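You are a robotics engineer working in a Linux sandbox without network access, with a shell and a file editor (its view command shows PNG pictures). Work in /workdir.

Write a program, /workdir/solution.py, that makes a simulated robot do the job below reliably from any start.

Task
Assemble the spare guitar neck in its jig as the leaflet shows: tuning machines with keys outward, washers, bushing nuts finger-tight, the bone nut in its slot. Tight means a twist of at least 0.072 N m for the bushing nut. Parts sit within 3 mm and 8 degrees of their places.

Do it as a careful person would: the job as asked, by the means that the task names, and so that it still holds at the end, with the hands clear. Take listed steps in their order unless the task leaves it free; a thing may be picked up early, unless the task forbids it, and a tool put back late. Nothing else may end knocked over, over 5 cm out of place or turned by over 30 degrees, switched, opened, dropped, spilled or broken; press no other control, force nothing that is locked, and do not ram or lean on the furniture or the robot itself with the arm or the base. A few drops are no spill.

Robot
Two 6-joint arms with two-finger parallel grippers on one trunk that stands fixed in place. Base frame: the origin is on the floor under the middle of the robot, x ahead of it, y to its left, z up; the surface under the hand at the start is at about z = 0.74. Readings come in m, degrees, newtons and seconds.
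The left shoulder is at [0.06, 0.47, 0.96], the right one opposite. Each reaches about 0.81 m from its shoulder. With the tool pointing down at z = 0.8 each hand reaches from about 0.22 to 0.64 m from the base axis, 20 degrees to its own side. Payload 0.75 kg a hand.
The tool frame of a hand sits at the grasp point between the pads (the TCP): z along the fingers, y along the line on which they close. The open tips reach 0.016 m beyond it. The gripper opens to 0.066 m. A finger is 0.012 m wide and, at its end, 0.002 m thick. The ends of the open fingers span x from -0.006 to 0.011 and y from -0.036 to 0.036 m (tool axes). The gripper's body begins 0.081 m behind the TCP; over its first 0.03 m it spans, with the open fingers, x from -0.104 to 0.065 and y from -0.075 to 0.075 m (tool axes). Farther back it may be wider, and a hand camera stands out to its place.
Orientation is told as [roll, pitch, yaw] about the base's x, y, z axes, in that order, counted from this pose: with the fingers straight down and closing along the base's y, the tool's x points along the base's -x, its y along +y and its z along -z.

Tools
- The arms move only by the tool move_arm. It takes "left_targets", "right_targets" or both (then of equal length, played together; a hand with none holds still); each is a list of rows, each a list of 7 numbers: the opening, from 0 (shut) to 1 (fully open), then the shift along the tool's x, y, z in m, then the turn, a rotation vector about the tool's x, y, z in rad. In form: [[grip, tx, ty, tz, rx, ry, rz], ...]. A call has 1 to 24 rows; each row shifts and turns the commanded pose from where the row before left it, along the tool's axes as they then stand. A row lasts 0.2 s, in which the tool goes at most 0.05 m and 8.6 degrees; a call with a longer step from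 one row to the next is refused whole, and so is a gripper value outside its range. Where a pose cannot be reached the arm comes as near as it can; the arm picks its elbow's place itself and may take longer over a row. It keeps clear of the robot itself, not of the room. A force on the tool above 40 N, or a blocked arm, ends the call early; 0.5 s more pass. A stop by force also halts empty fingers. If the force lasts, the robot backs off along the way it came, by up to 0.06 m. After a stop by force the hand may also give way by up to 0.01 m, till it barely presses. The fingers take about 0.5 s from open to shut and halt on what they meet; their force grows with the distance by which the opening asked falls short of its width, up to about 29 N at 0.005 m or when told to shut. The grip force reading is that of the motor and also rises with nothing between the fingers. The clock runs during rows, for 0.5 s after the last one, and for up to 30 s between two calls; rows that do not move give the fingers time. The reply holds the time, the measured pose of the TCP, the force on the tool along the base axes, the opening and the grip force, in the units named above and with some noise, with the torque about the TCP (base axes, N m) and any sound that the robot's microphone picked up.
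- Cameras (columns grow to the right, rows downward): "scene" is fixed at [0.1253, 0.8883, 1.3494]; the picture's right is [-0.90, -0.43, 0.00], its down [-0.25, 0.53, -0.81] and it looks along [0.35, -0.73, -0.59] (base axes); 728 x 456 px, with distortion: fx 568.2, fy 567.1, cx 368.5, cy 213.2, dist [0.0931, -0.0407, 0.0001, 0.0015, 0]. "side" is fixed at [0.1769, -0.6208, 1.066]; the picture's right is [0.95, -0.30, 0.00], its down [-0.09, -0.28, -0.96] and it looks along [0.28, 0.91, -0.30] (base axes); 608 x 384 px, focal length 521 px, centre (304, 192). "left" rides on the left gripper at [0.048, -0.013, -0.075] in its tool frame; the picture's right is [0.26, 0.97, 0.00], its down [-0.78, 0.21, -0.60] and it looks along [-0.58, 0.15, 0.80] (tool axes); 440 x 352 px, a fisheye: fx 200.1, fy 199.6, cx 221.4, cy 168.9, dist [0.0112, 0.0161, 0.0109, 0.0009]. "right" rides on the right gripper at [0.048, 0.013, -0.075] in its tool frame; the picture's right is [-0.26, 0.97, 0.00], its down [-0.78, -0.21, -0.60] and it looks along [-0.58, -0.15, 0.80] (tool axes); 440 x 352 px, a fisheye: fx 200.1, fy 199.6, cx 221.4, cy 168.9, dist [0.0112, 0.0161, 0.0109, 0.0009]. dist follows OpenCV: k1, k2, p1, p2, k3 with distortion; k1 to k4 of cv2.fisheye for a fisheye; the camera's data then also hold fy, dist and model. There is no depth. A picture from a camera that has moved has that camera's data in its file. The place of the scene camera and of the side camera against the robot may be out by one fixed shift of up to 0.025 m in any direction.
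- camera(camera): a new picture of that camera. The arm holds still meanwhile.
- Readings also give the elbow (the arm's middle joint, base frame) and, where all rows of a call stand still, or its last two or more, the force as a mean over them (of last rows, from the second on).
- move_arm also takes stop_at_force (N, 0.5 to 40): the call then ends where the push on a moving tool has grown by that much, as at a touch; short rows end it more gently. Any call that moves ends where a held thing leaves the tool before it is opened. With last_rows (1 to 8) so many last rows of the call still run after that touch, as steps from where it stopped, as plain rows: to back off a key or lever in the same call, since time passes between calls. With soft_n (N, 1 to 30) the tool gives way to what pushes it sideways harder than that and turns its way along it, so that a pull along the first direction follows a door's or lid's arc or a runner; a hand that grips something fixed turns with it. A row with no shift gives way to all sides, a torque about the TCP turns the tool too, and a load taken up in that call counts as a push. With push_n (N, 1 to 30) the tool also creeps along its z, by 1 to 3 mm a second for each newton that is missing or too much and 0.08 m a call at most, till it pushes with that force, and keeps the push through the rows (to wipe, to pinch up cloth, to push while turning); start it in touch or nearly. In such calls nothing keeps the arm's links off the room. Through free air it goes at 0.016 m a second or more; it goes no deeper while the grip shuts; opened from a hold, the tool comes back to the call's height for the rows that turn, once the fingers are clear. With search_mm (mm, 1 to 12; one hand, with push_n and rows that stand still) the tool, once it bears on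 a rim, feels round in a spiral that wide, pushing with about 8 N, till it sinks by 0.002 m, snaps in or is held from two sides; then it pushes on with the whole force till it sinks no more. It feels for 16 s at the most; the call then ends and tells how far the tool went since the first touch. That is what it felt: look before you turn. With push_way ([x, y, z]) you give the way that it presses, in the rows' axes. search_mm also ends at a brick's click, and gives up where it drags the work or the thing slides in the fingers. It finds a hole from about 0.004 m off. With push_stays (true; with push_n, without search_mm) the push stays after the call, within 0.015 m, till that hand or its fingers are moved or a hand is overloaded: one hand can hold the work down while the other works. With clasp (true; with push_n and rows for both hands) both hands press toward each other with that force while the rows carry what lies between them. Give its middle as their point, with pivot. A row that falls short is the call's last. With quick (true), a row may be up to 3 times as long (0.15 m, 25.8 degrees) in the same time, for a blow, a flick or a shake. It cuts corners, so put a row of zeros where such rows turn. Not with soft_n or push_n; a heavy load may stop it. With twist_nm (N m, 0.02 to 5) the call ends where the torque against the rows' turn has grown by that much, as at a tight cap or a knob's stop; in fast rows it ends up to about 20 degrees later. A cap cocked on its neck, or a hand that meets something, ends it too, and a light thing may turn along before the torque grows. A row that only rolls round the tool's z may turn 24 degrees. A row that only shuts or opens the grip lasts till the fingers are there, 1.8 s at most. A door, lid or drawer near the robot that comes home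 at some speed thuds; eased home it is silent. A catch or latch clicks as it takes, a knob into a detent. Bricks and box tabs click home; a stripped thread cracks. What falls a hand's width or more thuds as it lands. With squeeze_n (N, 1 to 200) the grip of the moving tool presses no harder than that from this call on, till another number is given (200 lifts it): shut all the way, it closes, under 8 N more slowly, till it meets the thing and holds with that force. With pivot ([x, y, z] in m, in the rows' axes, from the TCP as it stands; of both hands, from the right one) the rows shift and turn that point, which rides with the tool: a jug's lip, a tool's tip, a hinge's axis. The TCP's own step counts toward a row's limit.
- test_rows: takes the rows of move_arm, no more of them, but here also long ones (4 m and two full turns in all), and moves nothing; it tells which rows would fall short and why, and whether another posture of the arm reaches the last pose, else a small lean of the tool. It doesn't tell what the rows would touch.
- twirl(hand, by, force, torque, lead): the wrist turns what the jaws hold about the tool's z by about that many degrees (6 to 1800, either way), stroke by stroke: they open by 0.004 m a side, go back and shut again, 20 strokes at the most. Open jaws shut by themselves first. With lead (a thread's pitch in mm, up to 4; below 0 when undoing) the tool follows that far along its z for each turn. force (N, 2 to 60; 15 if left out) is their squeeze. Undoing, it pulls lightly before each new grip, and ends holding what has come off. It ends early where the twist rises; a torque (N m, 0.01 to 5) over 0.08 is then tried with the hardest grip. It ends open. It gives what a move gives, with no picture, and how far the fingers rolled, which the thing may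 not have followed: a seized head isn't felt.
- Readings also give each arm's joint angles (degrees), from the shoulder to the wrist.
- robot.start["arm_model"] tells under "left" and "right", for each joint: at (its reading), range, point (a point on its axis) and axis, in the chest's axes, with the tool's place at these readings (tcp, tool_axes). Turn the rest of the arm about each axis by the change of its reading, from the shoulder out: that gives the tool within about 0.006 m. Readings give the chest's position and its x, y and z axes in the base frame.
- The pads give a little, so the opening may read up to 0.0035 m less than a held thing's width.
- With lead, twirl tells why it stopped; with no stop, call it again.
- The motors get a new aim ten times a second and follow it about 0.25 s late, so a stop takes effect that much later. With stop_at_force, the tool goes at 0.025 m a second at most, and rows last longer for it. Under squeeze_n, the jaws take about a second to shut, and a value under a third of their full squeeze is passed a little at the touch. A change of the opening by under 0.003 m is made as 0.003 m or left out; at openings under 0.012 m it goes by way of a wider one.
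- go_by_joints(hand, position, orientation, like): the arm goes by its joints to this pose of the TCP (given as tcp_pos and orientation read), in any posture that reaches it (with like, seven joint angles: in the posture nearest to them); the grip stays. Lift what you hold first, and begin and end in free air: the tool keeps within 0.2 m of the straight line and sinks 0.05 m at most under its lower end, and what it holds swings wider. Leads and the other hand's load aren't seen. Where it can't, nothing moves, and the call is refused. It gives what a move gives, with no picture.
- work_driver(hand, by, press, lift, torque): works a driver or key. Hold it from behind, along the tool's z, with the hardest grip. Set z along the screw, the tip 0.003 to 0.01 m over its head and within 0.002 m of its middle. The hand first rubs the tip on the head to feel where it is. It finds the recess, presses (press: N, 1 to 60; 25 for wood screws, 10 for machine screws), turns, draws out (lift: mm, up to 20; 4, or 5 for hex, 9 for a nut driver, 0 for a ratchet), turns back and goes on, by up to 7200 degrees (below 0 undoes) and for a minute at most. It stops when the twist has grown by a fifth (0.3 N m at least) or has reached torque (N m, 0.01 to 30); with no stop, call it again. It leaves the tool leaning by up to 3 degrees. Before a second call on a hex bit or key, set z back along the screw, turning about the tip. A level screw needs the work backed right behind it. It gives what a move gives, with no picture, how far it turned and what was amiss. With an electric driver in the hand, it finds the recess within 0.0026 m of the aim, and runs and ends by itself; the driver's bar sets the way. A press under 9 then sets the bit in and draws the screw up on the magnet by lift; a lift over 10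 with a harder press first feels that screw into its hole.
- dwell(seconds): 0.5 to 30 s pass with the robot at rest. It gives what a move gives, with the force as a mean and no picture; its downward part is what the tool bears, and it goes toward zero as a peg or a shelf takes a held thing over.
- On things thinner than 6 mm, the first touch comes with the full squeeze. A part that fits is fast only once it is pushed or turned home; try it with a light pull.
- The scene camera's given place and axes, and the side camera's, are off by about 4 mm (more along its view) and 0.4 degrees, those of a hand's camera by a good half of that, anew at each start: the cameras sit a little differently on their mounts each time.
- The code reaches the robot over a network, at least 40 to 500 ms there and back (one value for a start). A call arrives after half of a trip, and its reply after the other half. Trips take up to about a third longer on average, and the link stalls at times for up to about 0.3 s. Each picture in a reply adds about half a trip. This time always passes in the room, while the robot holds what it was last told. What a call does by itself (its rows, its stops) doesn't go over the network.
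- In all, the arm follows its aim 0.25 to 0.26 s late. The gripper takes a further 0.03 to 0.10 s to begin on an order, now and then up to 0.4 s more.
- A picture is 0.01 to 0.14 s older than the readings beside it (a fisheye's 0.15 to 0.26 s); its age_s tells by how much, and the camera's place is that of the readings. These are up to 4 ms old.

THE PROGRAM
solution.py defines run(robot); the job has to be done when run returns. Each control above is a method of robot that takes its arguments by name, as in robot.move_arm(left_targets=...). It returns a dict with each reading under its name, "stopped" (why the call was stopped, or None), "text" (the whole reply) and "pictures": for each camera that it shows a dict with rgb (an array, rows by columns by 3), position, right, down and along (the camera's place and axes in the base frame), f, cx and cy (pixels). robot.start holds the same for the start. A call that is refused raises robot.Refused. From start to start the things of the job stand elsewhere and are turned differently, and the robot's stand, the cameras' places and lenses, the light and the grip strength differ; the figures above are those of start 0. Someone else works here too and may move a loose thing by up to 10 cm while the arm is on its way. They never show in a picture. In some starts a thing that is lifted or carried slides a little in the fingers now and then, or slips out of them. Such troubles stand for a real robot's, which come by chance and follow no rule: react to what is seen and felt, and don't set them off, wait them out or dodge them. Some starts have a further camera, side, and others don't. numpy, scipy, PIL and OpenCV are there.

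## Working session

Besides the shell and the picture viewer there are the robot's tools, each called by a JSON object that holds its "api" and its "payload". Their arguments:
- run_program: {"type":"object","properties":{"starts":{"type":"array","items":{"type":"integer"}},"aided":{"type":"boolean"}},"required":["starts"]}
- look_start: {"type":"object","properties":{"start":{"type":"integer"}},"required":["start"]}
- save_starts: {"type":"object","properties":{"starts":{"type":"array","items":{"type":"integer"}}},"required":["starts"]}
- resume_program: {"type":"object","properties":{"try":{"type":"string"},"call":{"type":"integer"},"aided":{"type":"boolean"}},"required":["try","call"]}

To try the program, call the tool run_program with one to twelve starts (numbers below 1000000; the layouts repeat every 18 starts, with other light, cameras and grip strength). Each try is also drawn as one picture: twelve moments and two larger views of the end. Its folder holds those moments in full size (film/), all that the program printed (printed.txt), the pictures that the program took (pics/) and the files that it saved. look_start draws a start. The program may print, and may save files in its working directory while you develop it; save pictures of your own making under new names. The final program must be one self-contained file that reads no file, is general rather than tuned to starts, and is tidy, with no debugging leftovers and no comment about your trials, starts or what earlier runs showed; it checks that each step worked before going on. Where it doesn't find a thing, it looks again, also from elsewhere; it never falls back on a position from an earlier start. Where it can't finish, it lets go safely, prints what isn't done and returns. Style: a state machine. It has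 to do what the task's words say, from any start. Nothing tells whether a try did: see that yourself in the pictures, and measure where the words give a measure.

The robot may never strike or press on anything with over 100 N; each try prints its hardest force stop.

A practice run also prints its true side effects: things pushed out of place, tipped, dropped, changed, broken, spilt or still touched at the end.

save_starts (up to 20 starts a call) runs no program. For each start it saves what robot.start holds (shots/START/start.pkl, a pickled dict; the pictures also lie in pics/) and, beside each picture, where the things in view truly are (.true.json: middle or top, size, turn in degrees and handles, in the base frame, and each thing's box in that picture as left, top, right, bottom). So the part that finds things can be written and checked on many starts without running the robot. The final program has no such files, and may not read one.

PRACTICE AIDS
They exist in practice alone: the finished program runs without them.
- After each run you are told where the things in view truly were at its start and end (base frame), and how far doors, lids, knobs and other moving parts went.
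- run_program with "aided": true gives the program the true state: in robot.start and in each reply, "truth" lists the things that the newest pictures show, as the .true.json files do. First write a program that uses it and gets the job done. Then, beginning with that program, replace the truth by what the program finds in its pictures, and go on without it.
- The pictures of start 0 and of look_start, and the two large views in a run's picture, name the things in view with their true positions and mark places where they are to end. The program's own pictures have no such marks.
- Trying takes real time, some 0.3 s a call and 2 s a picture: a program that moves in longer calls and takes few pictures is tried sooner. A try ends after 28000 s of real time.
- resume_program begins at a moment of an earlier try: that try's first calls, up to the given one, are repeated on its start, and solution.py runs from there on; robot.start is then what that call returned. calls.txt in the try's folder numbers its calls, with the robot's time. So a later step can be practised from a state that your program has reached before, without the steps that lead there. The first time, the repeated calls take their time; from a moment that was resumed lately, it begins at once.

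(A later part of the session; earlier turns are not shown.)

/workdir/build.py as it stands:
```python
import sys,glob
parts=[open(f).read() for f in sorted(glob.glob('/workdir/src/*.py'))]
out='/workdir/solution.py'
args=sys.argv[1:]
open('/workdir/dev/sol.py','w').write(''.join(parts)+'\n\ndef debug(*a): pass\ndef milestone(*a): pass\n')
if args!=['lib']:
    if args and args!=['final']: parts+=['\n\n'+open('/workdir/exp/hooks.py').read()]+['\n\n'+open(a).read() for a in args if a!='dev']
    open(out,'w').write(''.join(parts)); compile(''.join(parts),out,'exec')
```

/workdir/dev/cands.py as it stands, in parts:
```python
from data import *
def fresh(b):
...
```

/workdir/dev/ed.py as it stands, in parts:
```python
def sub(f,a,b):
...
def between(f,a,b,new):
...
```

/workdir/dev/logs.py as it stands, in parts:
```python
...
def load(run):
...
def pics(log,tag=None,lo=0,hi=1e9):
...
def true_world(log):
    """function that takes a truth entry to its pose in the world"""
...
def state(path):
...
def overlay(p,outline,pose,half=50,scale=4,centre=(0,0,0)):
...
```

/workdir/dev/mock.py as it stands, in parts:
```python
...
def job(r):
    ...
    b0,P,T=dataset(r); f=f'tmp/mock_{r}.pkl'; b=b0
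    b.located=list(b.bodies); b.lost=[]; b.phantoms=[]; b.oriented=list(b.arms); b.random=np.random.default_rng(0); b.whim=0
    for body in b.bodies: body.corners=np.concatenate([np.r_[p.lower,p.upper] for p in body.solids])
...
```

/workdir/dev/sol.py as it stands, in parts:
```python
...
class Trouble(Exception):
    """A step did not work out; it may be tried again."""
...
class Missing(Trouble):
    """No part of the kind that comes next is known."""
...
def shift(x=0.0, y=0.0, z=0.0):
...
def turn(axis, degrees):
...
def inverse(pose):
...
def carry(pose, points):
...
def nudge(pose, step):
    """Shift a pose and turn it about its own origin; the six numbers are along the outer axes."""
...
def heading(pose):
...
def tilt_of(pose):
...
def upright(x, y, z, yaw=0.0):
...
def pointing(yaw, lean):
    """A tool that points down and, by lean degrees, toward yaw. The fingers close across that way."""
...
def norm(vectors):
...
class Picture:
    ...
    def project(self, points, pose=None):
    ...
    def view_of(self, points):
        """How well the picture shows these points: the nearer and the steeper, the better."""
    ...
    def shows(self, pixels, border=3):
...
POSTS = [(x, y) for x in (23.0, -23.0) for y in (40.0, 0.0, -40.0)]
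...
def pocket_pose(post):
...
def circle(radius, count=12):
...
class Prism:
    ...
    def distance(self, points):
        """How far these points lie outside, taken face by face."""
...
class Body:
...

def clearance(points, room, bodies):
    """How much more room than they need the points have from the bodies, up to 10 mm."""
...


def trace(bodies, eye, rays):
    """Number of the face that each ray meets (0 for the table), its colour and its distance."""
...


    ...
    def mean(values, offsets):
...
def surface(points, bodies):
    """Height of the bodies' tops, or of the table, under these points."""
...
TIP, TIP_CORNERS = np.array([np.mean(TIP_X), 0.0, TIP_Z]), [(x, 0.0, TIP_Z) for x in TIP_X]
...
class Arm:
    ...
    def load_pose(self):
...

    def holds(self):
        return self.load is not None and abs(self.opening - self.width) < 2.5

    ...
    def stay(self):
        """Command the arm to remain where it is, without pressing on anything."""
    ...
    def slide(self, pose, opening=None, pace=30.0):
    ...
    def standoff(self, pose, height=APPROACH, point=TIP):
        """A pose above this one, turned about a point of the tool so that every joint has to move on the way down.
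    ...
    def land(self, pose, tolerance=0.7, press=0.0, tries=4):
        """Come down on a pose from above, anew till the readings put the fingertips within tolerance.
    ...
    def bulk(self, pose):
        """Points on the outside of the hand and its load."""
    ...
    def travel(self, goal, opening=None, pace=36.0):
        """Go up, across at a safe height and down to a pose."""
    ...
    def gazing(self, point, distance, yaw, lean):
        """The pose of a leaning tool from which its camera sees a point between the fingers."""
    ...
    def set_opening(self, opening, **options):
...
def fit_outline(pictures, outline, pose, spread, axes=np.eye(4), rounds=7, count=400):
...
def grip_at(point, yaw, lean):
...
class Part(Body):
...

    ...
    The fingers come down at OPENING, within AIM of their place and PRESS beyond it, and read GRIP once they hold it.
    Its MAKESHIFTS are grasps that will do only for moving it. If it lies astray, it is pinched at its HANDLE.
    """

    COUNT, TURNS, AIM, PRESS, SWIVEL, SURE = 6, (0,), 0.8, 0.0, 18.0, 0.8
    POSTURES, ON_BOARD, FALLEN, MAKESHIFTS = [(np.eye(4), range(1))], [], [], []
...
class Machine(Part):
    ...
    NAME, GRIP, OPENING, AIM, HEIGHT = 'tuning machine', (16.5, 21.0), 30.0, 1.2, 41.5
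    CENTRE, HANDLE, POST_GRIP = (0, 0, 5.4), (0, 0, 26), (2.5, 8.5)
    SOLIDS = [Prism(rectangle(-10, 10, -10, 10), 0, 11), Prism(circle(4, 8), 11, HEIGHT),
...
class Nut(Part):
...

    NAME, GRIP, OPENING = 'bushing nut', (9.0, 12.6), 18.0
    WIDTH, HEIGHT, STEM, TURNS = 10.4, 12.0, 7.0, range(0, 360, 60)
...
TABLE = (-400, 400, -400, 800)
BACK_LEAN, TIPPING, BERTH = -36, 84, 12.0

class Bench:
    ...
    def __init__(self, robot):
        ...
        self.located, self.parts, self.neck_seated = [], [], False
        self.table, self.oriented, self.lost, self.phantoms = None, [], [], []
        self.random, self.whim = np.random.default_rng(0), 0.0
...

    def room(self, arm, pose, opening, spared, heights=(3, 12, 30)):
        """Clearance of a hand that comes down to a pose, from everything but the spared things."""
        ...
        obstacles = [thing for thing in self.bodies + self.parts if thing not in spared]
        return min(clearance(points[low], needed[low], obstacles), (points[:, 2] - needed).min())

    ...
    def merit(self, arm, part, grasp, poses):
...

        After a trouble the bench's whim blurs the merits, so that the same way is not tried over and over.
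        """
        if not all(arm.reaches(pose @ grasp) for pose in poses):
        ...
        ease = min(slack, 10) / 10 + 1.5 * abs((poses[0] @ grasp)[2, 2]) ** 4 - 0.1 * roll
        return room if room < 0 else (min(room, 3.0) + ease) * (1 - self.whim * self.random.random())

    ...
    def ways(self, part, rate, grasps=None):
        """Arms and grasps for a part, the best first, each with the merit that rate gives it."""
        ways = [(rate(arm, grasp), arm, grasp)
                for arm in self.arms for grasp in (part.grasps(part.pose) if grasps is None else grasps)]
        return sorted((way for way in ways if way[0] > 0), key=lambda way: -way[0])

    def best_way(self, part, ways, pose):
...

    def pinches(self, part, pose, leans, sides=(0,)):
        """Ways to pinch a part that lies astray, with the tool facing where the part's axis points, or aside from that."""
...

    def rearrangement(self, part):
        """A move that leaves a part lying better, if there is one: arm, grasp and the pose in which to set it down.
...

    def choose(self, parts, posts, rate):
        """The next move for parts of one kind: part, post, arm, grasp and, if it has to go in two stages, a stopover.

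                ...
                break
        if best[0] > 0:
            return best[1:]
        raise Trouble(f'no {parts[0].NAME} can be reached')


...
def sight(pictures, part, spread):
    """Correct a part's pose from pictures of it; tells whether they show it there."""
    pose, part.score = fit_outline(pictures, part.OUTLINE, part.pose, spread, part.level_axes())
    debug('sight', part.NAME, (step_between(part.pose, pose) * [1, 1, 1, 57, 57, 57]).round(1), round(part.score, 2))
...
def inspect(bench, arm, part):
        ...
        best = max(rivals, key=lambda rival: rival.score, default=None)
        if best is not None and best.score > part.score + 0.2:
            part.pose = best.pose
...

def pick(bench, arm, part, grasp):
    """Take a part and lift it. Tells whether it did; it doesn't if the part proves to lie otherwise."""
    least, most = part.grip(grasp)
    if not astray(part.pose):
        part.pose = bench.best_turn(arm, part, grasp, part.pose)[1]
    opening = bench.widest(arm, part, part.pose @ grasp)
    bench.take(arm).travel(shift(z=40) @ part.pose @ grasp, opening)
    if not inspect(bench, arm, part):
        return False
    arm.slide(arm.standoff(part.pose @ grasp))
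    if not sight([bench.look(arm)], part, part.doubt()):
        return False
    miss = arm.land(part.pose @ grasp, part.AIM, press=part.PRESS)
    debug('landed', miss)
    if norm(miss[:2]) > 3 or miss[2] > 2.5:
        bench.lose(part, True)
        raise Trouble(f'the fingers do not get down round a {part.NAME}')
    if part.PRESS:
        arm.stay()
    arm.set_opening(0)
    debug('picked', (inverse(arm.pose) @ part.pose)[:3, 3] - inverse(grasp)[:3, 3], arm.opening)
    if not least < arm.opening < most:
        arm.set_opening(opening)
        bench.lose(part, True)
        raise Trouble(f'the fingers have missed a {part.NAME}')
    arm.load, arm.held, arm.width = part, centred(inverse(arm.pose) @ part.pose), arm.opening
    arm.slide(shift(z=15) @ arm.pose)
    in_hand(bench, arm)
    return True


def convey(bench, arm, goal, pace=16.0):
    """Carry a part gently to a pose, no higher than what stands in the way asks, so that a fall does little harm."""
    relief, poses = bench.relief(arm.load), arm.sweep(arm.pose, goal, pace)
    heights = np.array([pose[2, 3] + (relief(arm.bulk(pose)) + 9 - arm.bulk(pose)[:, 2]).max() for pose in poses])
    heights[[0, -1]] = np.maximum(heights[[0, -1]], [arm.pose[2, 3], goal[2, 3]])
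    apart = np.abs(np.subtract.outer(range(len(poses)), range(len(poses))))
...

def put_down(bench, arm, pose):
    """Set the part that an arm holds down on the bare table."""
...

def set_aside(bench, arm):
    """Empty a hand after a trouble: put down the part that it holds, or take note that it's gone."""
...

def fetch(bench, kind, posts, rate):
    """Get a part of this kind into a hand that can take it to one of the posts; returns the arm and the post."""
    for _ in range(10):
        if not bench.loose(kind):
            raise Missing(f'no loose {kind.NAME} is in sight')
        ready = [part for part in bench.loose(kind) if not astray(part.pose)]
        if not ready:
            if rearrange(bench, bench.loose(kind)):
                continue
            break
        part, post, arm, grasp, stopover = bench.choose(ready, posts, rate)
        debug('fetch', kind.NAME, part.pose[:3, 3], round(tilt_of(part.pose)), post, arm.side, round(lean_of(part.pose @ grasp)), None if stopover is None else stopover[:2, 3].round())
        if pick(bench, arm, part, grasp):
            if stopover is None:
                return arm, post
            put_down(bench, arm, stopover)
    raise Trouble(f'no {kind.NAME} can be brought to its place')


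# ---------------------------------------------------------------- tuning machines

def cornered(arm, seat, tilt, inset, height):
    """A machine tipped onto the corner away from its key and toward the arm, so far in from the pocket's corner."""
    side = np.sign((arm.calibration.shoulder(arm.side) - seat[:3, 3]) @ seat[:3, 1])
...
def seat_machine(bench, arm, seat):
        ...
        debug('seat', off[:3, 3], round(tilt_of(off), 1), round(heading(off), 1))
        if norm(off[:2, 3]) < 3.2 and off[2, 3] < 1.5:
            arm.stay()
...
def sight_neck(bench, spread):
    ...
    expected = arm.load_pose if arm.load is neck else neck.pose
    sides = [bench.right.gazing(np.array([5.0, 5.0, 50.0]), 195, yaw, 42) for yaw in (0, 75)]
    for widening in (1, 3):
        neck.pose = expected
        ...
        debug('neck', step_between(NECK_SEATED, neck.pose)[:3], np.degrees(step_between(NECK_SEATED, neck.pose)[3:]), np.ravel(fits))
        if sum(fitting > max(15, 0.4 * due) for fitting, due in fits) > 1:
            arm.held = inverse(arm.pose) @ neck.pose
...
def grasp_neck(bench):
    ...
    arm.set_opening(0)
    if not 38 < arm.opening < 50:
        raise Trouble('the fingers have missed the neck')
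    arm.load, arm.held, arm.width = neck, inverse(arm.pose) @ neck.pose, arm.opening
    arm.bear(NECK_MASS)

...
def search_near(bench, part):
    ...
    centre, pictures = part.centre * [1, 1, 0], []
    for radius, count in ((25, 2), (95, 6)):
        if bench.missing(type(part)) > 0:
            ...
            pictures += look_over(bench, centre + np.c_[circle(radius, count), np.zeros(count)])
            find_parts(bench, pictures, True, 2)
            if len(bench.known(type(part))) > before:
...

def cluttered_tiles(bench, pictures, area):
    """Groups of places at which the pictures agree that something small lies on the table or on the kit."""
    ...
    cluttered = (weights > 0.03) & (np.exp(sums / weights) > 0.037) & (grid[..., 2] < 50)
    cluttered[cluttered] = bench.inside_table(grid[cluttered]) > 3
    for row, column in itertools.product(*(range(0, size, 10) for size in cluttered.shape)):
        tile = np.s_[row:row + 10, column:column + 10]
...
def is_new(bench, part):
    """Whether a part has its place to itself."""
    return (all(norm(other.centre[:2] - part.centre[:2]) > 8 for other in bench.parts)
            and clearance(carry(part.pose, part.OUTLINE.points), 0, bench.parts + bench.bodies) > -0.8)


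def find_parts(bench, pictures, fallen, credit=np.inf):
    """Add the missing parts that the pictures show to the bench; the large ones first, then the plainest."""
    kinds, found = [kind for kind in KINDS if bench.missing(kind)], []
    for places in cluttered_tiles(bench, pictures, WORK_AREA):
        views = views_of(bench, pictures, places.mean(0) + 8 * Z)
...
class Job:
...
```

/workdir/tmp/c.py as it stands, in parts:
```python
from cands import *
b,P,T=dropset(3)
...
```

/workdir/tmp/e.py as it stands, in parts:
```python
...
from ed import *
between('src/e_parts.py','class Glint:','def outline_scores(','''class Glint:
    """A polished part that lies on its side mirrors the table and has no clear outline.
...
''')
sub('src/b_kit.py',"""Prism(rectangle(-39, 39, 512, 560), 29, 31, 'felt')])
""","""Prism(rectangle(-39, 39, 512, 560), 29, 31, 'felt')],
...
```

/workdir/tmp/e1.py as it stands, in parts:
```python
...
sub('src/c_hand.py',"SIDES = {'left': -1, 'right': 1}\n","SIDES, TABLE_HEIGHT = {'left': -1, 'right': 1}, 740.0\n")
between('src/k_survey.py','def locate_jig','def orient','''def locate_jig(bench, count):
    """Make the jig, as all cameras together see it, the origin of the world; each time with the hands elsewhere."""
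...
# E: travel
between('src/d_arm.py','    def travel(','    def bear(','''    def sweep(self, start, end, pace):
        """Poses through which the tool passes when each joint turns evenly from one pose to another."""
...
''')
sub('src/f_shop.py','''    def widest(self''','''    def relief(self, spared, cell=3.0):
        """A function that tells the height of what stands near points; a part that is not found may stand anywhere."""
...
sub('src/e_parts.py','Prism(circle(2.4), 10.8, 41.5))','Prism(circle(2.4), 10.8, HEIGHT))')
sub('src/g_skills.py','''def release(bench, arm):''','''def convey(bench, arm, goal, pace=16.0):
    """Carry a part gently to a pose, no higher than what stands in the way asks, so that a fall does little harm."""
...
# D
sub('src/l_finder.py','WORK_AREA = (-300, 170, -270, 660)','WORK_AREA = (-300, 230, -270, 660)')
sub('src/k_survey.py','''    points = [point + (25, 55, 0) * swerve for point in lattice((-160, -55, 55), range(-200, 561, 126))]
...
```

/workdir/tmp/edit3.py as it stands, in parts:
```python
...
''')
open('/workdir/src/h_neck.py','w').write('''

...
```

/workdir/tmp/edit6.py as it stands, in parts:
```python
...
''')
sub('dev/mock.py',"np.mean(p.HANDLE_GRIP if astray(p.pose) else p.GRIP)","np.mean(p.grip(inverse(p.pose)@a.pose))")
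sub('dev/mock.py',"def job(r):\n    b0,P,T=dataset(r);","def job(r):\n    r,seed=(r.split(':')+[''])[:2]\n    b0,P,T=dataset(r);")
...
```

View /workdir/tmp/v.png

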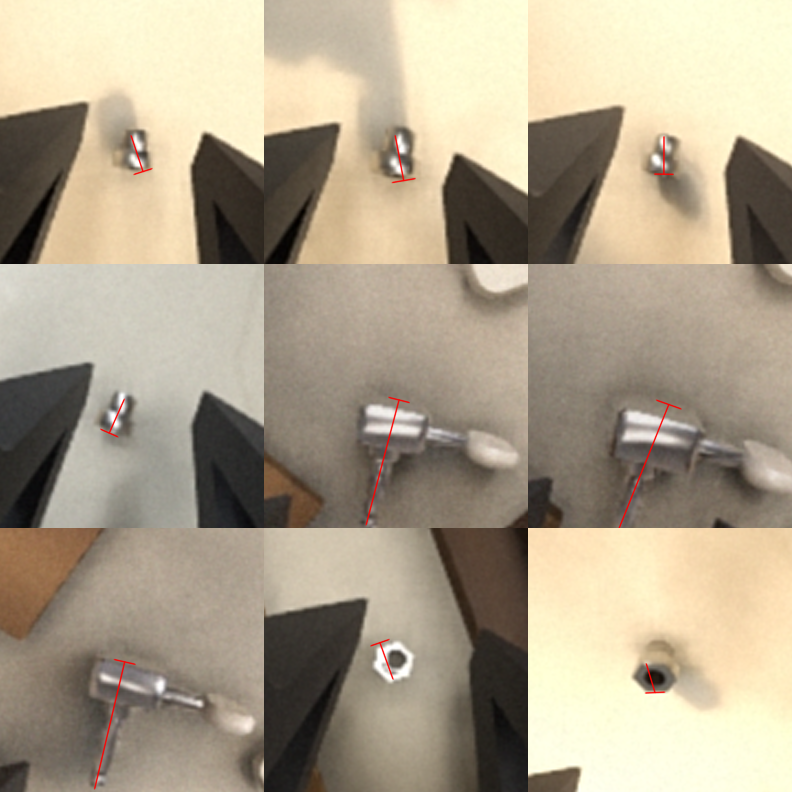

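```bash
cd /workdir; python3 - <<'EOF'
import sys; sys.path.insert(0,'/workdir/dev')
from ed import *
# clearance with a floor
between('src/b_kit.py','def clearance','def trace','''def clearance(points, room, bodies, floor=-np.inf):
    """How much more room than they need the points have, up to 10 mm, from what of the bodies rises above a floor."""
    least, middle, margin = 10.0, points.mean(0), 10 + np.max(room)
    radius = norm(points - middle).max() + margin
    for body in bodies:
        if norm(body.pose[:3, 3] - middle) < radius + body.radius:
            local, up = carry(inverse(body.pose), points), body.pose[2]
            near = ((body.highs > local.min(0) - margin) & (body.lows < local.max(0) + margin)).all(1)
            near &= np.maximum(body.lows * up[:3], body.highs * up[:3]).sum(1) + up[3] > floor
            for prism in itertools.compress(body.solids, near):
                least = min(least, (prism.distance(local) - room).min())
    return least


''')
f='src/f_shop.py'
sub(f,'heights=(3, 12, 30)):','heights=(0, 10, 30)):')
sub(f,'''        return min(clearance(points[low], needed[low], obstacles), (points[:, 2] - needed).min())''',
'''        return min(clearance(points[low], needed[low], obstacles, points[:, 2].min() + 0.5), (points[:, 2] - needed).min() + 3)''')
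sub(f,'BACK_LEAN, TIPPING, BERTH = -36, 84, 12.0','BACK_LEAN, FORE_LEAN, BERTH = -36, 48, 12.0')
sub(f,'''self.table, self.oriented, self.lost, self.phantoms = None, [], [], []''','''self.table, self.oriented, self.lost, self.phantoms, self.failures, self.handy = None, [], [], [], [], []''')
sub(f,'''        After a trouble the bench's whim blurs the merits, so that the same way is not tried over and over.
''','''        So that the same way is not tried over and over, a pose of the tool counts for less each time that it has failed,
        and after any trouble the bench's whim blurs the merits.
''')
sub(f,'''        return room if room < 0 else (min(room, 3.0) + ease) * (1 - self.whim * self.random.random())''',
'''        failures = sum(np.abs((tool - poses[0] @ grasp) * [25, 25, 25, 1]).max() < 8 for tool in self.failures)
        return room if room < 0 else (min(room, 3.0) + ease) * 0.6 ** failures * (1 - self.whim * self.random.random())''')
between(f,'    def pinches','    def choose','''    def pinches(self, part, pose, side, leans):
        """Ways to pinch a part that lies astray, with the tool facing where the part's axis points, or turned aside."""
        inverted = tilt_of(pose) > 160
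        yaws = heading(pose) + np.array(part.TURNS) if inverted else [np.degrees(np.arctan2(pose[1, 2], pose[0, 2]))]
        ways = []
        for yaw, lean in itertools.product(np.add(yaws, side), leans):
            point = carry(pose, part.HANDLE) + 2.5 * pointing(yaw, lean)[:3, 2]
            point[2] = max(point[2], surface(point, self.supports()) + 0.4 + tip_rise(lean))
            grasp = inverse(pose) @ grip_at(point, yaw, lean)
            ways += [(self.merit(arm, part, grasp, [pose, shift(z=40) @ pose]), arm, grasp) for arm in self.arms]
        return best_first(ways)

    def tippings(self, part, pose):
        """Ways to tip a part by nearly a quarter turn: it is taken with the hand leaning back and set down with it
        leaning forward, or the other way round. Each gives the arm, the grasp and the lean at the end."""
        for less in range(0, part.TIPPING_SLACK + 1, 8):
            for side, first, last in ((0, BACK_LEAN + less, FORE_LEAN), (180, FORE_LEAN - less, BACK_LEAN)):
                yield from ((arm, grasp, last) for _, arm, grasp in self.pinches(part, pose, side, [first])[:3])

    def takings(self, part, makeshifts=True):
        """All ways to take a part as it lies, the best first."""
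        if astray(part.pose):
            return best_first(way for side in (0, 180) for way in self.pinches(part, part.pose, side, range(-32, 45, 4)))
        ways = self.ways(part, lambda arm, grasp: self.best_turn(arm, part, grasp, part.pose)[0])
        if makeshifts and max((way[0] for way in ways), default=0) < 4:
            ways += self.ways(part, lambda arm, grasp: 0.8 * self.best_turn(arm, part, grasp, part.pose)[0], part.MAKESHIFTS)
        return best_first(ways)

    def rearrangement(self, part):
        """A move that leaves a part lying better, if there is one: arm, grasp and the pose in which to set it down.

        One that lies astray is tipped. Any other, or one that can't be tipped where it lies, is taken to a roomy place.
        """
        moves = [(arm, grasp, lean_of(part.pose @ grasp)) for _, arm, grasp in self.takings(part)[:4]]
        for arm, grasp, lean in itertools.chain(self.tippings(part, part.pose) if astray(part.pose) else [], moves):
            for pose in self.resting_poses(arm, part, grasp, lean):
                then = part.settled(pose)
                if not astray(then) or all(any(self.tippings(part, nudge(then, [0, 0, 0, 0, 0, yaw]))) for yaw in (-0.15, 0.15)):
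                    return arm, grasp, pose
        return None

    def neighbours(self, parts):
        return [other for other in self.parts if other.post is None and other not in parts
                and any(gap(other, part) < 25 for part in parts)]

    def in_the_way(self):
        """Loose parts that crowd an empty pocket, and those that can hardly be taken once the machines and the neck are in."""
        later, seats = self.foreseen(), [Machine(pocket_pose(post)) for post in self.open_posts(Machine)[:1]]
        for part in self.parts:
            if part.post is None and any(gap(part, seat) < BERTH for seat in seats):
                yield part
        for part in self.loose(Nut) + self.loose(Washer):
            then = 3 if part in self.handy else max((way[0] for way in later.takings(part, False)), default=0)
            if then >= 3:
                self.handy.append(part)
            elif max((way[0] for way in self.takings(part)), default=0) > then + 0.5:
                yield part

''')
sub(f,'''        ways = [(rate(arm, grasp), arm, grasp)
                for arm in self.arms for grasp in (part.grasps(part.pose) if grasps is None else grasps)]
        return sorted((way for way in ways if way[0] > 0), key=lambda way: -way[0])
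''','''        grasps = part.grasps(part.pose) if grasps is None else grasps
        return best_first((rate(arm, grasp), arm, grasp) for arm in self.arms for grasp in grasps)
''')
sub(f,'''        if best[0] > 0:
            return best[1:]
        raise Trouble(f'no {parts[0].NAME} can be reached')
''','''        return best[1:] if best[0] > 0 else None


def best_first(ways):
    return sorted((way for way in ways if way[0] > 0), key=lambda way: -way[0])
''')
sub(f,'''"""The next move for parts of one kind: part, post, arm, grasp and, if it has to go in two stages, a stopover.''','''"""The next move for parts of one kind, if any: part, post, arm, grasp and, if it goes in two stages, a stopover.''')

f='src/e_parts.py'
sub(f,'''    Its MAKESHIFTS are grasps that will do only for moving it. If it lies astray, it is pinched at its HANDLE.
''','''    Its MAKESHIFTS are grasps that will do only for moving it, and it may DROOP so far if it slides in the fingers. If it
    lies astray, it is pinched at its HANDLE and tipped, to within TIPPING_SLACK of upright.
''')
sub(f,'''    COUNT, TURNS, AIM, PRESS, SWIVEL, SURE = 6, (0,), 0.8, 0.0, 18.0, 0.8''','''    COUNT, TURNS, AIM, PRESS, SWIVEL, SURE, DROOP, TIPPING_SLACK = 6, (0,), 0.8, 0.0, 18.0, 0.8, 0.0, 0''')
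sub(f,'''    CENTRE, HANDLE, POST_GRIP = (0, 0, 5.4), (0, 0, 26), (2.5, 8.5)''','''    CENTRE, HANDLE, POST_GRIP, DROOP, TIPPING_SLACK = (0, 0, 5.4), (0, 0, 26), (2.5, 8.5), 22.0, 24''')
sub(f,'''    NAME, GRIP, OPENING = 'bushing nut', (9.0, 12.6), 18.0''','''    NAME, GRIP, STEM_GRIP, OPENING = 'bushing nut', (9.0, 12.6), (6.5, 9.0), 18.0''')

f='src/g_skills.py'
sub(f,"fit_outline(pictures, part.OUTLINE, part.pose, spread, part.level_axes())","fit_outline(pictures, part.outline, part.pose, spread, part.level_axes())")
sub(f,"best.score > part.score + 0.2:","best.score > part.score + (0.1 if lying(part.pose) else 0.2):")
between(f,'def pick(','def convey','''def pick(bench, arm, part, grasp):
    """Take a part and lift it. Tells whether it did; it doesn't if the part proves to lie otherwise."""
    if not astray(part.pose):
        part.pose = bench.best_turn(arm, part, grasp, part.pose)[1]
    opening = bench.widest(arm, part, part.pose @ grasp)
    bench.take(arm).travel(shift(z=40) @ part.pose @ grasp, opening)
    if not inspect(bench, arm, part):
        return False
    arm.slide(arm.standoff(part.pose @ grasp))
    sight([bench.look(arm)], part, part.doubt())
    bench.failures.append(part.pose @ grasp)
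    miss = arm.land(part.pose @ grasp, part.AIM, press=part.PRESS)
    debug('landed', miss)
    if norm(miss[:2]) > 3 or miss[2] > 2.5:
        bench.lose(part)
        raise Trouble(f'the fingers do not get down round a {part.NAME}')
    if part.PRESS:
        arm.stay()
    arm.set_opening(0)
    debug('picked', (inverse(arm.pose) @ part.pose)[:3, 3] - inverse(grasp)[:3, 3], arm.opening)
    if isinstance(part, Nut) and arm.reads(Nut.STEM_GRIP):
        part.pose = part.pose @ shift(z=Nut.HEIGHT) @ turn(Y, 180)
        arm.set_opening(opening)
        return False
    if not arm.reads(part.grip(grasp)):
        arm.set_opening(opening)
        bench.lose(part, True)
        raise Trouble(f'the fingers have missed a {part.NAME}')
    arm.seize(part, centred(inverse(arm.pose) @ part.pose))
    arm.slide(shift(z=15) @ arm.pose)
    in_hand(bench, arm)
    bench.failures.pop()
    return True


''')
sub(f,'''    heights = np.array([pose[2, 3] + (relief(arm.bulk(pose)) + 9 - arm.bulk(pose)[:, 2]).max() for pose in poses])
''','''    bulks = [arm.bulk(pose) for pose in poses]
    heights = np.array([pose[2, 3] + (relief(bulk) - bulk[:, 2]).max() for pose, bulk in zip(poses, bulks)]) + 9 + arm.load.DROOP
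''')
between(f,'def set_aside','def rearrange','''def hanging(bench, arm):
    """Look how a machine hangs that has slid through the fingers till they caught its post."""
    machine, picture = arm.load, bench.look(arm)
    slid = arm.load_pose @ shift(z=carry(inverse(arm.held), TIP)[2] - 33)
    slid = nudge(slid, np.r_[0, 0, 0, np.cross(slid[:3, 2], Z) / 2])
    pose, score = max((fit_outline([picture], machine.OUTLINE, slid @ turn(Z, yaw), (3, 3, 3, 6, 6, 15), shift(z=33))
                       for yaw in range(-90, 91, 30)), key=lambda fit: fit[1])
    debug('hanging', (inverse(arm.load_pose) @ pose)[:3, 3], round(heading(inverse(arm.load_pose) @ pose)), round(tilt_of(pose)), round(100 * score))
    arm.seize(machine, inverse(arm.pose) @ (pose if score > 0.7 * machine.SURE else slid))


def set_aside(bench, arm):
    """Empty a hand after a trouble: put down the part that it holds, or take note that it's gone."""
    part = arm.load
    if part.post is not None:
        return release(bench, arm)
    if not arm.holds() and isinstance(part, Machine) and arm.reads(Machine.POST_GRIP):
        hanging(bench, arm)
    if not arm.holds():
        part.pose = arm.load_pose
        bench.lose(part)
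        return release(bench, arm)
    grasp = inverse(arm.held)
    for lean in sorted(range(-32, 45, 4), key=lambda lean: abs(lean - lean_of(part.settled(arm.load_pose) @ grasp))):
        for pose in bench.resting_poses(arm, part, grasp, lean):
            put_down(bench, arm, pose)
            return bench.lose(part)
    raise Trouble(f'there is no room to put down a {part.NAME}')


''')
between(f,'def fetch(','# ---------------------------------------------------------------- tuning','''def fetch(bench, kind, posts, rate):
    """Get a part of this kind into a hand that can take it to one of the posts; returns the arm and the post."""
    for _ in range(12):
        parts = bench.loose(kind)
        if not parts:
            raise Missing(f'no loose {kind.NAME} is in sight')
        ready = [part for part in parts if not astray(part.pose)]
        plan = ready and bench.choose(ready, posts, rate)
        if plan:
            part, post, arm, grasp, stopover = plan
            debug('fetch', kind.NAME, part.pose[:3, 3], round(tilt_of(part.pose)), post, arm.side, round(lean_of(part.pose @ grasp)), None if stopover is None else stopover[:2, 3].round())
            if pick(bench, arm, part, grasp):
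                if stopover is None:
                    return arm, post
                put_down(bench, arm, stopover)
        elif not rearrange(bench, parts + bench.neighbours(parts)):
            break
    for part in bench.loose(kind):
        bench.lose(part, True)
    raise Trouble(f'no {kind.NAME} can be brought to its place')


''')
sub(f,"off[2, 3] < 1.5:","off[2, 3] < 2.1:")
f='src/d_arm.py'
sub(f,'''    def holds(self):''','''    def reads(self, widths):
        return widths[0] < self.opening < widths[1]

    def seize(self, load, held):
        self.load, self.held, self.width = load, held, self.opening

    def holds(self):''')
f='src/h_neck.py'
sub(f,'''    if not 38 < arm.opening < 50:''','''    if not arm.reads((38, 50)):''')
sub(f,'''    arm.load, arm.held, arm.width = neck, inverse(arm.pose) @ neck.pose, arm.opening
''','''    arm.seize(neck, inverse(arm.pose) @ neck.pose)
''')
sub(f,'''    sides = [bench.right.gazing(np.array([5.0, 5.0, 50.0]), 195, yaw, 42) for yaw in (0, 75)]
''','''    sides, aside = [bench.right.gazing(np.array([5.0, 5.0, 50.0]), 195, yaw, 42) for yaw in (0, 75)], expected[0, 3] > 60
''')
sub(f,'''for fitting, due in fits) > 1:''','''for fitting, due in fits) >= 2 - aside:''')
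f='src/l_finder.py'
sub(f,'''    cluttered[cluttered] = bench.inside_table(grid[cluttered]) > 3
''','''    cluttered[cluttered] = bench.inside_table(grid[cluttered]) > 6
    for part in bench.parts:
        local = carry(inverse(part.pose), grid[cluttered] + 4 * Z)
        cluttered[cluttered] = np.min([prism.distance(local) for prism in part.solids], 0) > 4
''')
sub(f,'''    return (all(norm(other.centre[:2] - part.centre[:2]) > 8 for other in bench.parts)
''','''    taken = [other.centre for other in bench.parts] + [carry(body.pose, (*screw, 0)) for body in bench.bodies for screw in body.screws]
    return (norm((np.array(taken) - part.centre)[:, :2]).min() > 8
''')
sub(f,'''def find_parts(bench, pictures, fallen, credit=np.inf):''','''def find_parts(bench, pictures, fallen, area=WORK_AREA, credit=np.inf):''')
sub(f,'''cluttered_tiles(bench, pictures, WORK_AREA):''','''cluttered_tiles(bench, pictures, area):''')
f='src/k_survey.py'
sub(f,'''    for radius, count in ((25, 2), (95, 6)):''','''    for radius, count, reach in ((25, 2, 70), (95, 6, 160)):''')
sub(f,'''find_parts(bench, pictures, True, 2)''','''find_parts(bench, pictures, True, np.add.outer(centre[:2], (-reach, reach)).ravel(), 2)''')
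sub('dev/mock.py',"b.lost=[]; b.phantoms=[];","fresh(b); b.lost=[]; b.phantoms=[]; b.failures=[]; b.handy=[];")
sub('dev/mock.py',"from data import *","from cands import *")
EOF
python3 build.py lib; rm -f tmp/mock_*.pkl
cat > tmp/a.py <<'EOF'
import sys; sys.path.insert(0,'/workdir/dev')
from cands import *
import sol
sol.debug=print
ims=[]
for run,n in (('056_start4',273),('056_start4',336),('056_start13',133)):
    log=load(run); p=pics(log,None,n-1,n)[-1]
    j=state(f'{run}/state_{n}.pkl'); b=fresh(j.bench); arm=[a for a in b.arms if a.load is not None][0]
    print(run,n,p.n,arm.side,arm.opening,[(t['name'],np.round(true_world(log)(t)[:3,3]),t['yaw']) for t in p.e['reply']['truth'] if 'machine' in t['name'] and true_world(log)(t)[2,3]>15])
    Bench.look=lambda s,a:p
    print(arm.load_pose[:3,3],heading(arm.load_pose),lean_of(arm.pose)); hanging(b,arm); print(carry(arm.load_pose,(14.2,0,20)),heading(arm.load_pose))
    ims.append(overlay(p,Machine.OUTLINE,arm.load_pose,60,2.5,(10,0,10)))
cv2.imwrite('tmp/v.png',np.hstack(ims))
EOF
dev/py tmp/a.py
```

```text
056_start4 273 273 right 4.3 [('tuning machine', array([36.,  0., 42.]), -90.0), ('tuning machine', array([-149.,  258.,   20.]), -128.0), ('tuning machine', array([  6., -54.,  35.]), -123.0), ('tuning machine', array([-143.,  320.,   20.]), -91.0), ('tuning machine', array([38., 40., 40.]), -90.0), ('tuning machine', array([-80.,   7.,  20.]), -4.0)]
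[ 22.7  -40.18  31.9 ] 0.025018747080995087 11.945314050821516
hanging [ -2.95   1.   -28.98] -5 4 71
[ 33.05 -39.16  23.51] -5.435313297262703
056_start4 336 336 left 4.3 [('tuning machine', array([36.,  0., 42.]), -90.0), ('tuning machine', array([-147.,  261.,   22.]), -117.0), ('tuning machine', array([  9., -58.,  24.]), -50.0), ('tuning machine', array([-79.,  -1.,  20.]), 13.0), ('tuning machine', array([38., 40., 40.]), -90.0), ('tuning machine', array([-67., -33.,  20.]), -78.0)]
[-158.1   266.52   15.15] -36.84256982628197 -3.55521644076493
hanging [  0.21   1.91 -21.89] 10 6 90
[-145.97  260.9    14.2 ] -27.013031214102547
056_start13 133 133 left 4.3 []
[-65.59 113.32  19.52] 92.92441724313791 5.477917739287028
hanging [ -2.27 -14.31 -32.36] -5 16 70
[-52.69 128.13   5.57] 87.80404116806261
```

View /workdir/tmp/v.png

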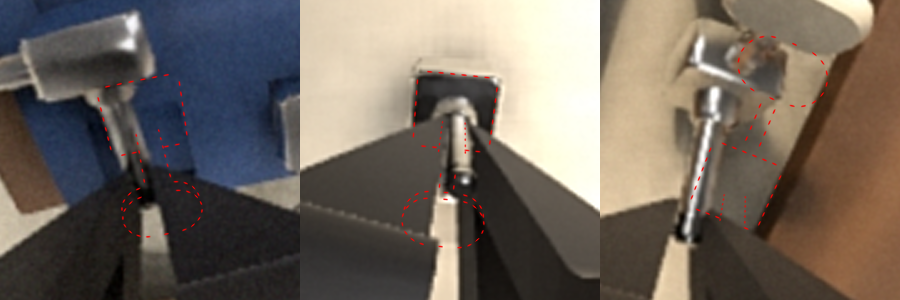

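```bash
cd /workdir; python3 - <<'EOF'
import sys; sys.path.insert(0,'/workdir/dev')
from ed import *
f='src/g_skills.py'
between(f,'def put_down','def rearrange','''def put_down(bench, arm, pose, look=True):
    """Set the part that an arm holds down on the bare table."""
    part = arm.load
    convey(bench, arm, arm.standoff(pose @ inverse(arm.held)))
    planned = pose @ inverse(arm.held)
    if look:
        in_hand(bench, arm)
    tool = max((pose @ inverse(arm.held), planned), key=arm.reaches)
    lowest = np.r_[carry(tool @ arm.held, part.corners), carry(tool, TIP_CORNERS)][:, 2].min()
    miss = arm.land(shift(z=-lowest) @ tool, 2.0, press=2.0, tries=1 + look)
    debug('put down', arm.load_pose[:3, 3], round(tilt_of(arm.load_pose)), miss)
    part.pose = part.settled(arm.load_pose)
    release(bench, arm)


def set_aside(bench, arm):
    """Empty a hand after a trouble: put down the part that it holds, or take note that it's gone.

    A machine that has slid through the fingers mostly hangs by its post, turned any way.
    """
    part, known = arm.load, arm.holds()
    if part.post is not None:
        return release(bench, arm)
    if not known and isinstance(part, Machine) and arm.reads(Machine.POST_GRIP):
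        arm.seize(part, arm.held @ shift(z=carry(inverse(arm.held), TIP)[2] - 29))
        part.corners = np.r_[part.corners, np.c_[circle(30), np.zeros(12)]]
    part.pose, grasp = arm.load_pose, inverse(arm.held)
    leans = sorted(range(-32, 45, 4), key=lambda lean: abs(lean - lean_of(part.settled(part.pose) @ grasp))) * arm.holds()
    pose = next((pose for lean in leans for pose in bench.resting_poses(arm, part, grasp, lean)), None)
    if pose is None:
        release(bench, arm)
    else:
        put_down(bench, arm, pose, known)
    if pose is None or not known:
        bench.lose(part)


''')
EOF
python3 build.py lib
cat > tmp/a.py <<'EOF'
import sys; sys.path.insert(0,'/workdir/dev')
from cands import *
import sol,time
def st(run,n):
    j=state(f'{run}/state_{n}.pkl'); b=fresh(j.bench); b.failures=[]; b.handy=[]
    for p in b.parts: p.__dict__.update({k:v for k,v in type(p)(p.pose).__dict__.items() if k in('lows','highs','radius','solids','corners')})
    return b
for run in ('056_start0','056_start1','056_start2','056_start4','056_start7'):
    ns=sorted(int(f.split('_')[-1][:-4]) for f in glob.glob(f'/workdir/runs/{run}/state_*'))
    n=ns[-1] if run!='056_start0' else 601
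    b=st(run,n); b.whim=0
    print(run,n,[(p.NAME[:2],p.centre.round(),round(tilt_of(p.pose)),round(heading(p.pose))) for p in b.parts if p.post is None and (isinstance(p,Machine) or run[-1]=='7' and isinstance(p,Nut))])
    for p in b.parts:
        if p.post is None and (isinstance(p,Machine) and (astray(p.pose) or run[-1]!='0') or run[-1]=='7' and isinstance(p,Nut)):
            t=time.time(); m=b.rearrangement(p); print('  ',p.centre.round(),len(b.takings(p)),m and (m[0].side,round(lean_of(p.pose@m[1])),m[2][:2,3].round(),round(lean_of(m[2]@m[1])),round(tilt_of(m[2]))),round(time.time()-t,1))
EOF
dev/py tmp/a.py
```

```text
056_start0 601 [('tu', array([ -2., 493.,  15.]), 0, 177), ('tu', array([ 13., 195.,  15.]), 0, 117), ('tu', array([-102.,  211.,   10.]), 90, 111), ('tu', array([-111.,  515.,    5.]), 0, 19), ('tu', array([204., 468.,   9.]), 90, -100), ('tu', array([182., 336.,  28.]), 138, 6)]
   [-102.  211.   10.] 39 ('left', -28, array([-102.,  213.]), 48, 14) 0.4
   [204. 468.   9.] 0 None 0.0
   [182. 336.  28.] 0 None 0.1
056_start1 472 [('tu', array([79., 30., 28.]), 138, 3), ('tu', array([ 78., -15.,  28.]), 138, 1)]
   [79. 30. 28.] 0 None 0.0
   [ 78. -15.  28.] 0 None 0.1
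056_start2 458 [('tu', array([  5., -38.,  50.]), 138, -92)]
   [  5. -38.  50.] 0 None 0.2
056_start4 346 [('tu', array([-82., -31.,  10.]), 90, 78), ('tu', array([41., 45.,  5.]), 0, -1), ('tu', array([-38.,  89.,  20.]), 90, 92), ('tu', array([-95.,  52.,  36.]), 138, -82)]
   [-82. -31.  10.] 32 ('right', -12, array([ -64., -101.]), 48, 30) 0.5
   [41. 45.  5.] 0 None 0.1
   [-38.  89.  20.] 15 ('left', -12, array([-65., 190.]), 48, 30) 0.4
   [-95.  52.  36.] 5 ('right', 36, array([ -66., -104.]), 36, 138) 0.7
056_start7 903 [('bu', array([99., 55.,  5.]), 90, -170)]
   [99. 55.  5.] 0 None 0.0
```

```bash
cd /workdir; cat > tmp/a.py <<'EOF'
import sys; sys.path.insert(0,'/workdir/dev')
from cands import *
for run in ('056_start7','056_start13','052_start3','052_start8'):
    log=load(run)
    ns=sorted(int(f.split('_')[-1][:-4]) for f in glob.glob(f'/workdir/runs/{run}/state_*'))
    R={}
    for n in ns:
        j=state(f'{run}/state_{n}.pkl'); b=j.bench
        if not b.neck_seated: continue
        P=pics(log,None,n-3,n)
        if not P: continue
        p=P[-1]
        for post in POSTS:
            w=any(x.post==post for x in b.known(Washer)); nu=any(x.post==post for x in b.known(Nut))
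            pose=b.on_headstock(post)
            if not p.shows(p.project(carry(pose,np.c_[circle(8),np.zeros(12)]))).all() or p.view_of(pose[:3,3])<.05: continue
            s=fit_outline([p],Washer.OUTLINE,pose,(1,1,.5,0,0,0))[1]
            s2=fit_outline([p],Nut.ON_POST,b.on_headstock(post,0),(0.3,0.3,2,0,0,20))[1]
            R.setdefault(('W',w,nu),[]).append(s); R.setdefault(('N',w,nu),[]).append(s2)
    for k in sorted(R): print(run,k,np.sort(R[k]).round(2))
EOF
dev/py tmp/a.py | cut -c1-220
```

```text
056_start7 ('N', False, False) [0.03 0.06 0.22 0.27 0.3  0.3  0.31 0.34 0.39 0.46 0.86 1.02 1.12 1.22 1.32]
056_start7 ('N', True, False) [0.14 0.17 0.22 0.22 0.26 0.34 0.43 0.46 0.65 0.73 0.73 0.74 0.76 0.79 0.84]
056_start7 ('W', False, False) [0.39 0.41 0.47 0.49 0.5  0.52 0.55 0.55 0.56 0.57 0.57 0.58 0.59 0.62 0.62]
056_start7 ('W', True, False) [0.77 0.85 0.92 0.94 0.99 1.   1.07 1.1  1.12 1.15 1.15 1.17 1.19 1.22 1.25]
056_start13 ('N', False, False) [0.15 0.18 0.24 0.25 0.31 0.35 0.94 0.96 0.97 1.01 1.03 1.03 1.14]
056_start13 ('N', True, False) [0.17 0.38 0.45 0.47 0.48 0.62 0.67 0.72 0.75]
056_start13 ('N', True, True) [0.68 0.72 1.1  1.1  1.34 1.34]
056_start13 ('W', False, False) [0.34 0.43 0.44 0.48 0.48 0.54 0.55 0.55 0.56 0.59 0.64 0.67 0.67]
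056_start13 ('W', True, False) [1.01 1.02 1.06 1.09 1.17 1.19 1.23 1.25 1.32]
056_start13 ('W', True, True) [0.74 0.75 0.75 0.79 0.92 0.92]
052_start3 ('N', False, False) [0.21 0.26 0.26 0.29 0.31 0.34 0.59 0.85 0.85 0.92 1.01 1.18 1.23 1.33]
052_start3 ('N', True, False) [0.11 0.17 0.29 0.34 0.69 0.74 0.84 0.86 0.9  0.96]
052_start3 ('N', True, True) [1.54]
052_start3 ('W', False, False) [0.26 0.31 0.39 0.49 0.5  0.51 0.54 0.55 0.56 0.62 0.62 0.63 0.65 0.71]
052_start3 ('W', True, False) [0.83 0.98 1.02 1.03 1.04 1.08 1.1  1.11 1.13 1.13]
052_start3 ('W', True, True) [0.65]
052_start8 ('N', False, False) [0.29 0.34 0.37 0.37 0.53 0.69 0.81 0.85 1.05 1.09 1.1  1.11 1.13 1.18 1.18 1.24 1.24]
052_start8 ('N', True, False) [0.04 0.04 0.06 0.26 0.34 0.59 0.64 0.71 0.72 0.87]
052_start8 ('N', True, True) [1.1  1.18 1.18 1.56 1.72 1.72]
052_start8 ('W', False, False) [0.4  0.43 0.46 0.47 0.48 0.49 0.5  0.53 0.54 0.56 0.57 0.57 0.59 0.59 0.62 0.65 0.7 ]
052_start8 ('W', True, False) [0.86 0.94 0.94 0.95 0.95 0.98 1.03 1.06 1.1  1.14]
052_start8 ('W', True, True) [0.51 0.51 0.57 0.57 0.58 0.64]
```

```bash
cd /workdir; python3 - <<'EOF'
import sys; sys.path.insert(0,'/workdir/dev')
from ed import *
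f='src/i_fasten.py'
between(f,'def check_washer','def fit_washer','''def check_washer(bench, pictures, washer, post):
    """Look whether a washer lies round its post. The bare hole looks a little like one."""
    pose, score = fit_outline(pictures, Washer.OUTLINE, bench.on_headstock(post), (1, 1, 0.5, 0, 0, 0))
    debug('washer', post, (pose - bench.on_headstock(post))[:3, 3], round(100 * score))
    washer.pose = bench.on_headstock(post)
    if score > 0.74 and norm((pose - washer.pose)[:3, 3]) < 3:
        washer.post, washer.done = post, True
    return washer.done


''')
f='src/k_survey.py'
between(f,'def search_near',None,'''def search_near(bench, part):
    """Look for a lost part where it was last, then round about. A washer may have come down round a post."""
    centre, pictures, before = part.centre * [1, 1, 0], [], bench.missing(type(part))
    posts = [post for post in bench.open_posts(Washer) * (bench.neck_seated and isinstance(part, Washer))
             if norm(bench.on_headstock(post)[:2, 3] - centre[:2]) < 20]
    for radius, count, reach in ((25, 2, 70), (95, 6, 160)):
        if 0 < before == bench.missing(type(part)):
            pictures += look_over(bench, centre + np.c_[circle(radius, count), np.zeros(count)])
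            if pictures and any(check_washer(bench, pictures, part, post) for post in posts):
                bench.parts.append(part)
            else:
                find_parts(bench, pictures, True, np.add.outer(centre[:2], (-reach, reach)).ravel(), 2)
''')
EOF
python3 build.py lib; for r in 051_start0 051_start11 051_start13 051_start23 056_start7 056_start13 056_start1; do echo $r $(stat -c %y runs/$r/state_*.pkl | sort | sed -n '1p;$p' | cut -c12-19) $(tail -1 runs/$r/debug.txt | cut -c1-60) $(wc -l < runs/$r/calls.txt); done; time dev/py dev/mock.py 048_start11 048_start3 048_start13 048_start1 2>&1 | cut -c1-400; ls runs | grep "^04[89]" | tr '\n' ' '
```

```text
051_start0 03:35:17 04:48:20 1622 == state (2, 'finish', 11) t=3639 1629
051_start11 03:35:15 03:56:36 769 TROUBLE washers Trouble('no washer can be reached') 772
051_start13 03:35:14 03:49:42 477 TROUBLE machines Missing('no loose tuning machine is in 522
051_start23 03:35:12 03:43:21 345 == state (20, 'finish', 11) t=500 351
056_start7 06:12:21 06:50:56 903 TROUBLE nuts Trouble('no bushing nut can be brought to i 906
056_start13 06:12:26 07:06:18 1010 TROUBLE nuts Trouble('no bushing nut can be brought to 1013
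056_start1 06:12:22 06:59:28 472 TROUBLE machines Trouble('no tuning machine can be broug 475
start3 found [6, 1, 6, 6] inverted 0 left 0 picks 22 cpu 43 t 1148 {} [] 
start11 found [6, 1, 6, 6] inverted 2 left 0 picks 27 cpu 55 t 1344 {} [] 
multiprocessing.pool.RemoteTraceback: 
"""
Traceback (most recent call last):
  File "/workdir/dev/mock.py", line 35, in job
    b0,P,T=dataset(r); f=f'tmp/mock_{r}.pkl'; b=b0
           ~~~~~~~^^^
  File "/workdir/dev/data.py", line 10, in dataset
    log=load(run); b=state(run+'/'+os.path.basename(glob.glob(f'/workdir/runs/{run}/state_*')[0]))
  File "/workdir/dev/logs.py", line 8, in load
    log=pickle.load(open(f'/workdir/runs/{run}/log.pkl','rb')); m=None
                    ~~~~^^^^^^^^^^^^^^^^^^^^^^^^^^^^^^^^^^^^^
FileNotFoundError: [Errno 2] No such file or directory: '/workdir/runs/048_start13/log.pkl'
"""

The above exception was the direct cause of the following exception:

Traceback (most recent call last):
  File "/workdir/dev/mock.py", line 74, in <module>
    with mp.Pool(2,maxtasksperchild=1) as p: p.map(job,sys.argv[1:] or RUNS,1)
                                             ~~~~~^^^^^^^^^^^^^^^^^^^^^^^^^^^^
FileNotFoundError: [Errno 2] No such file or directory: '/workdir/runs/048_start13/log.pkl'
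048_start11 048_start23 048_start3 048_start7 049_start116 049_start154 049_start174 049_start193 049_start212 049_start231 049_start269 049_start56 049_start76 049_start96 
real	2m21.006s
user	3m13.141s
sys	0m1.482s
```

```bash
cd /workdir; cat > exp/cap.py <<'EOF'
import time as _time
_t0=_time.time()
Job.PATIENCE=5
def STOP(job):
    if _time.time()-_t0>95*60: print('wall clock cap'); return True
EOF
python3 build.py exp/cap.py; cp -r src tmp/src_057
```

```text
(no output)
```

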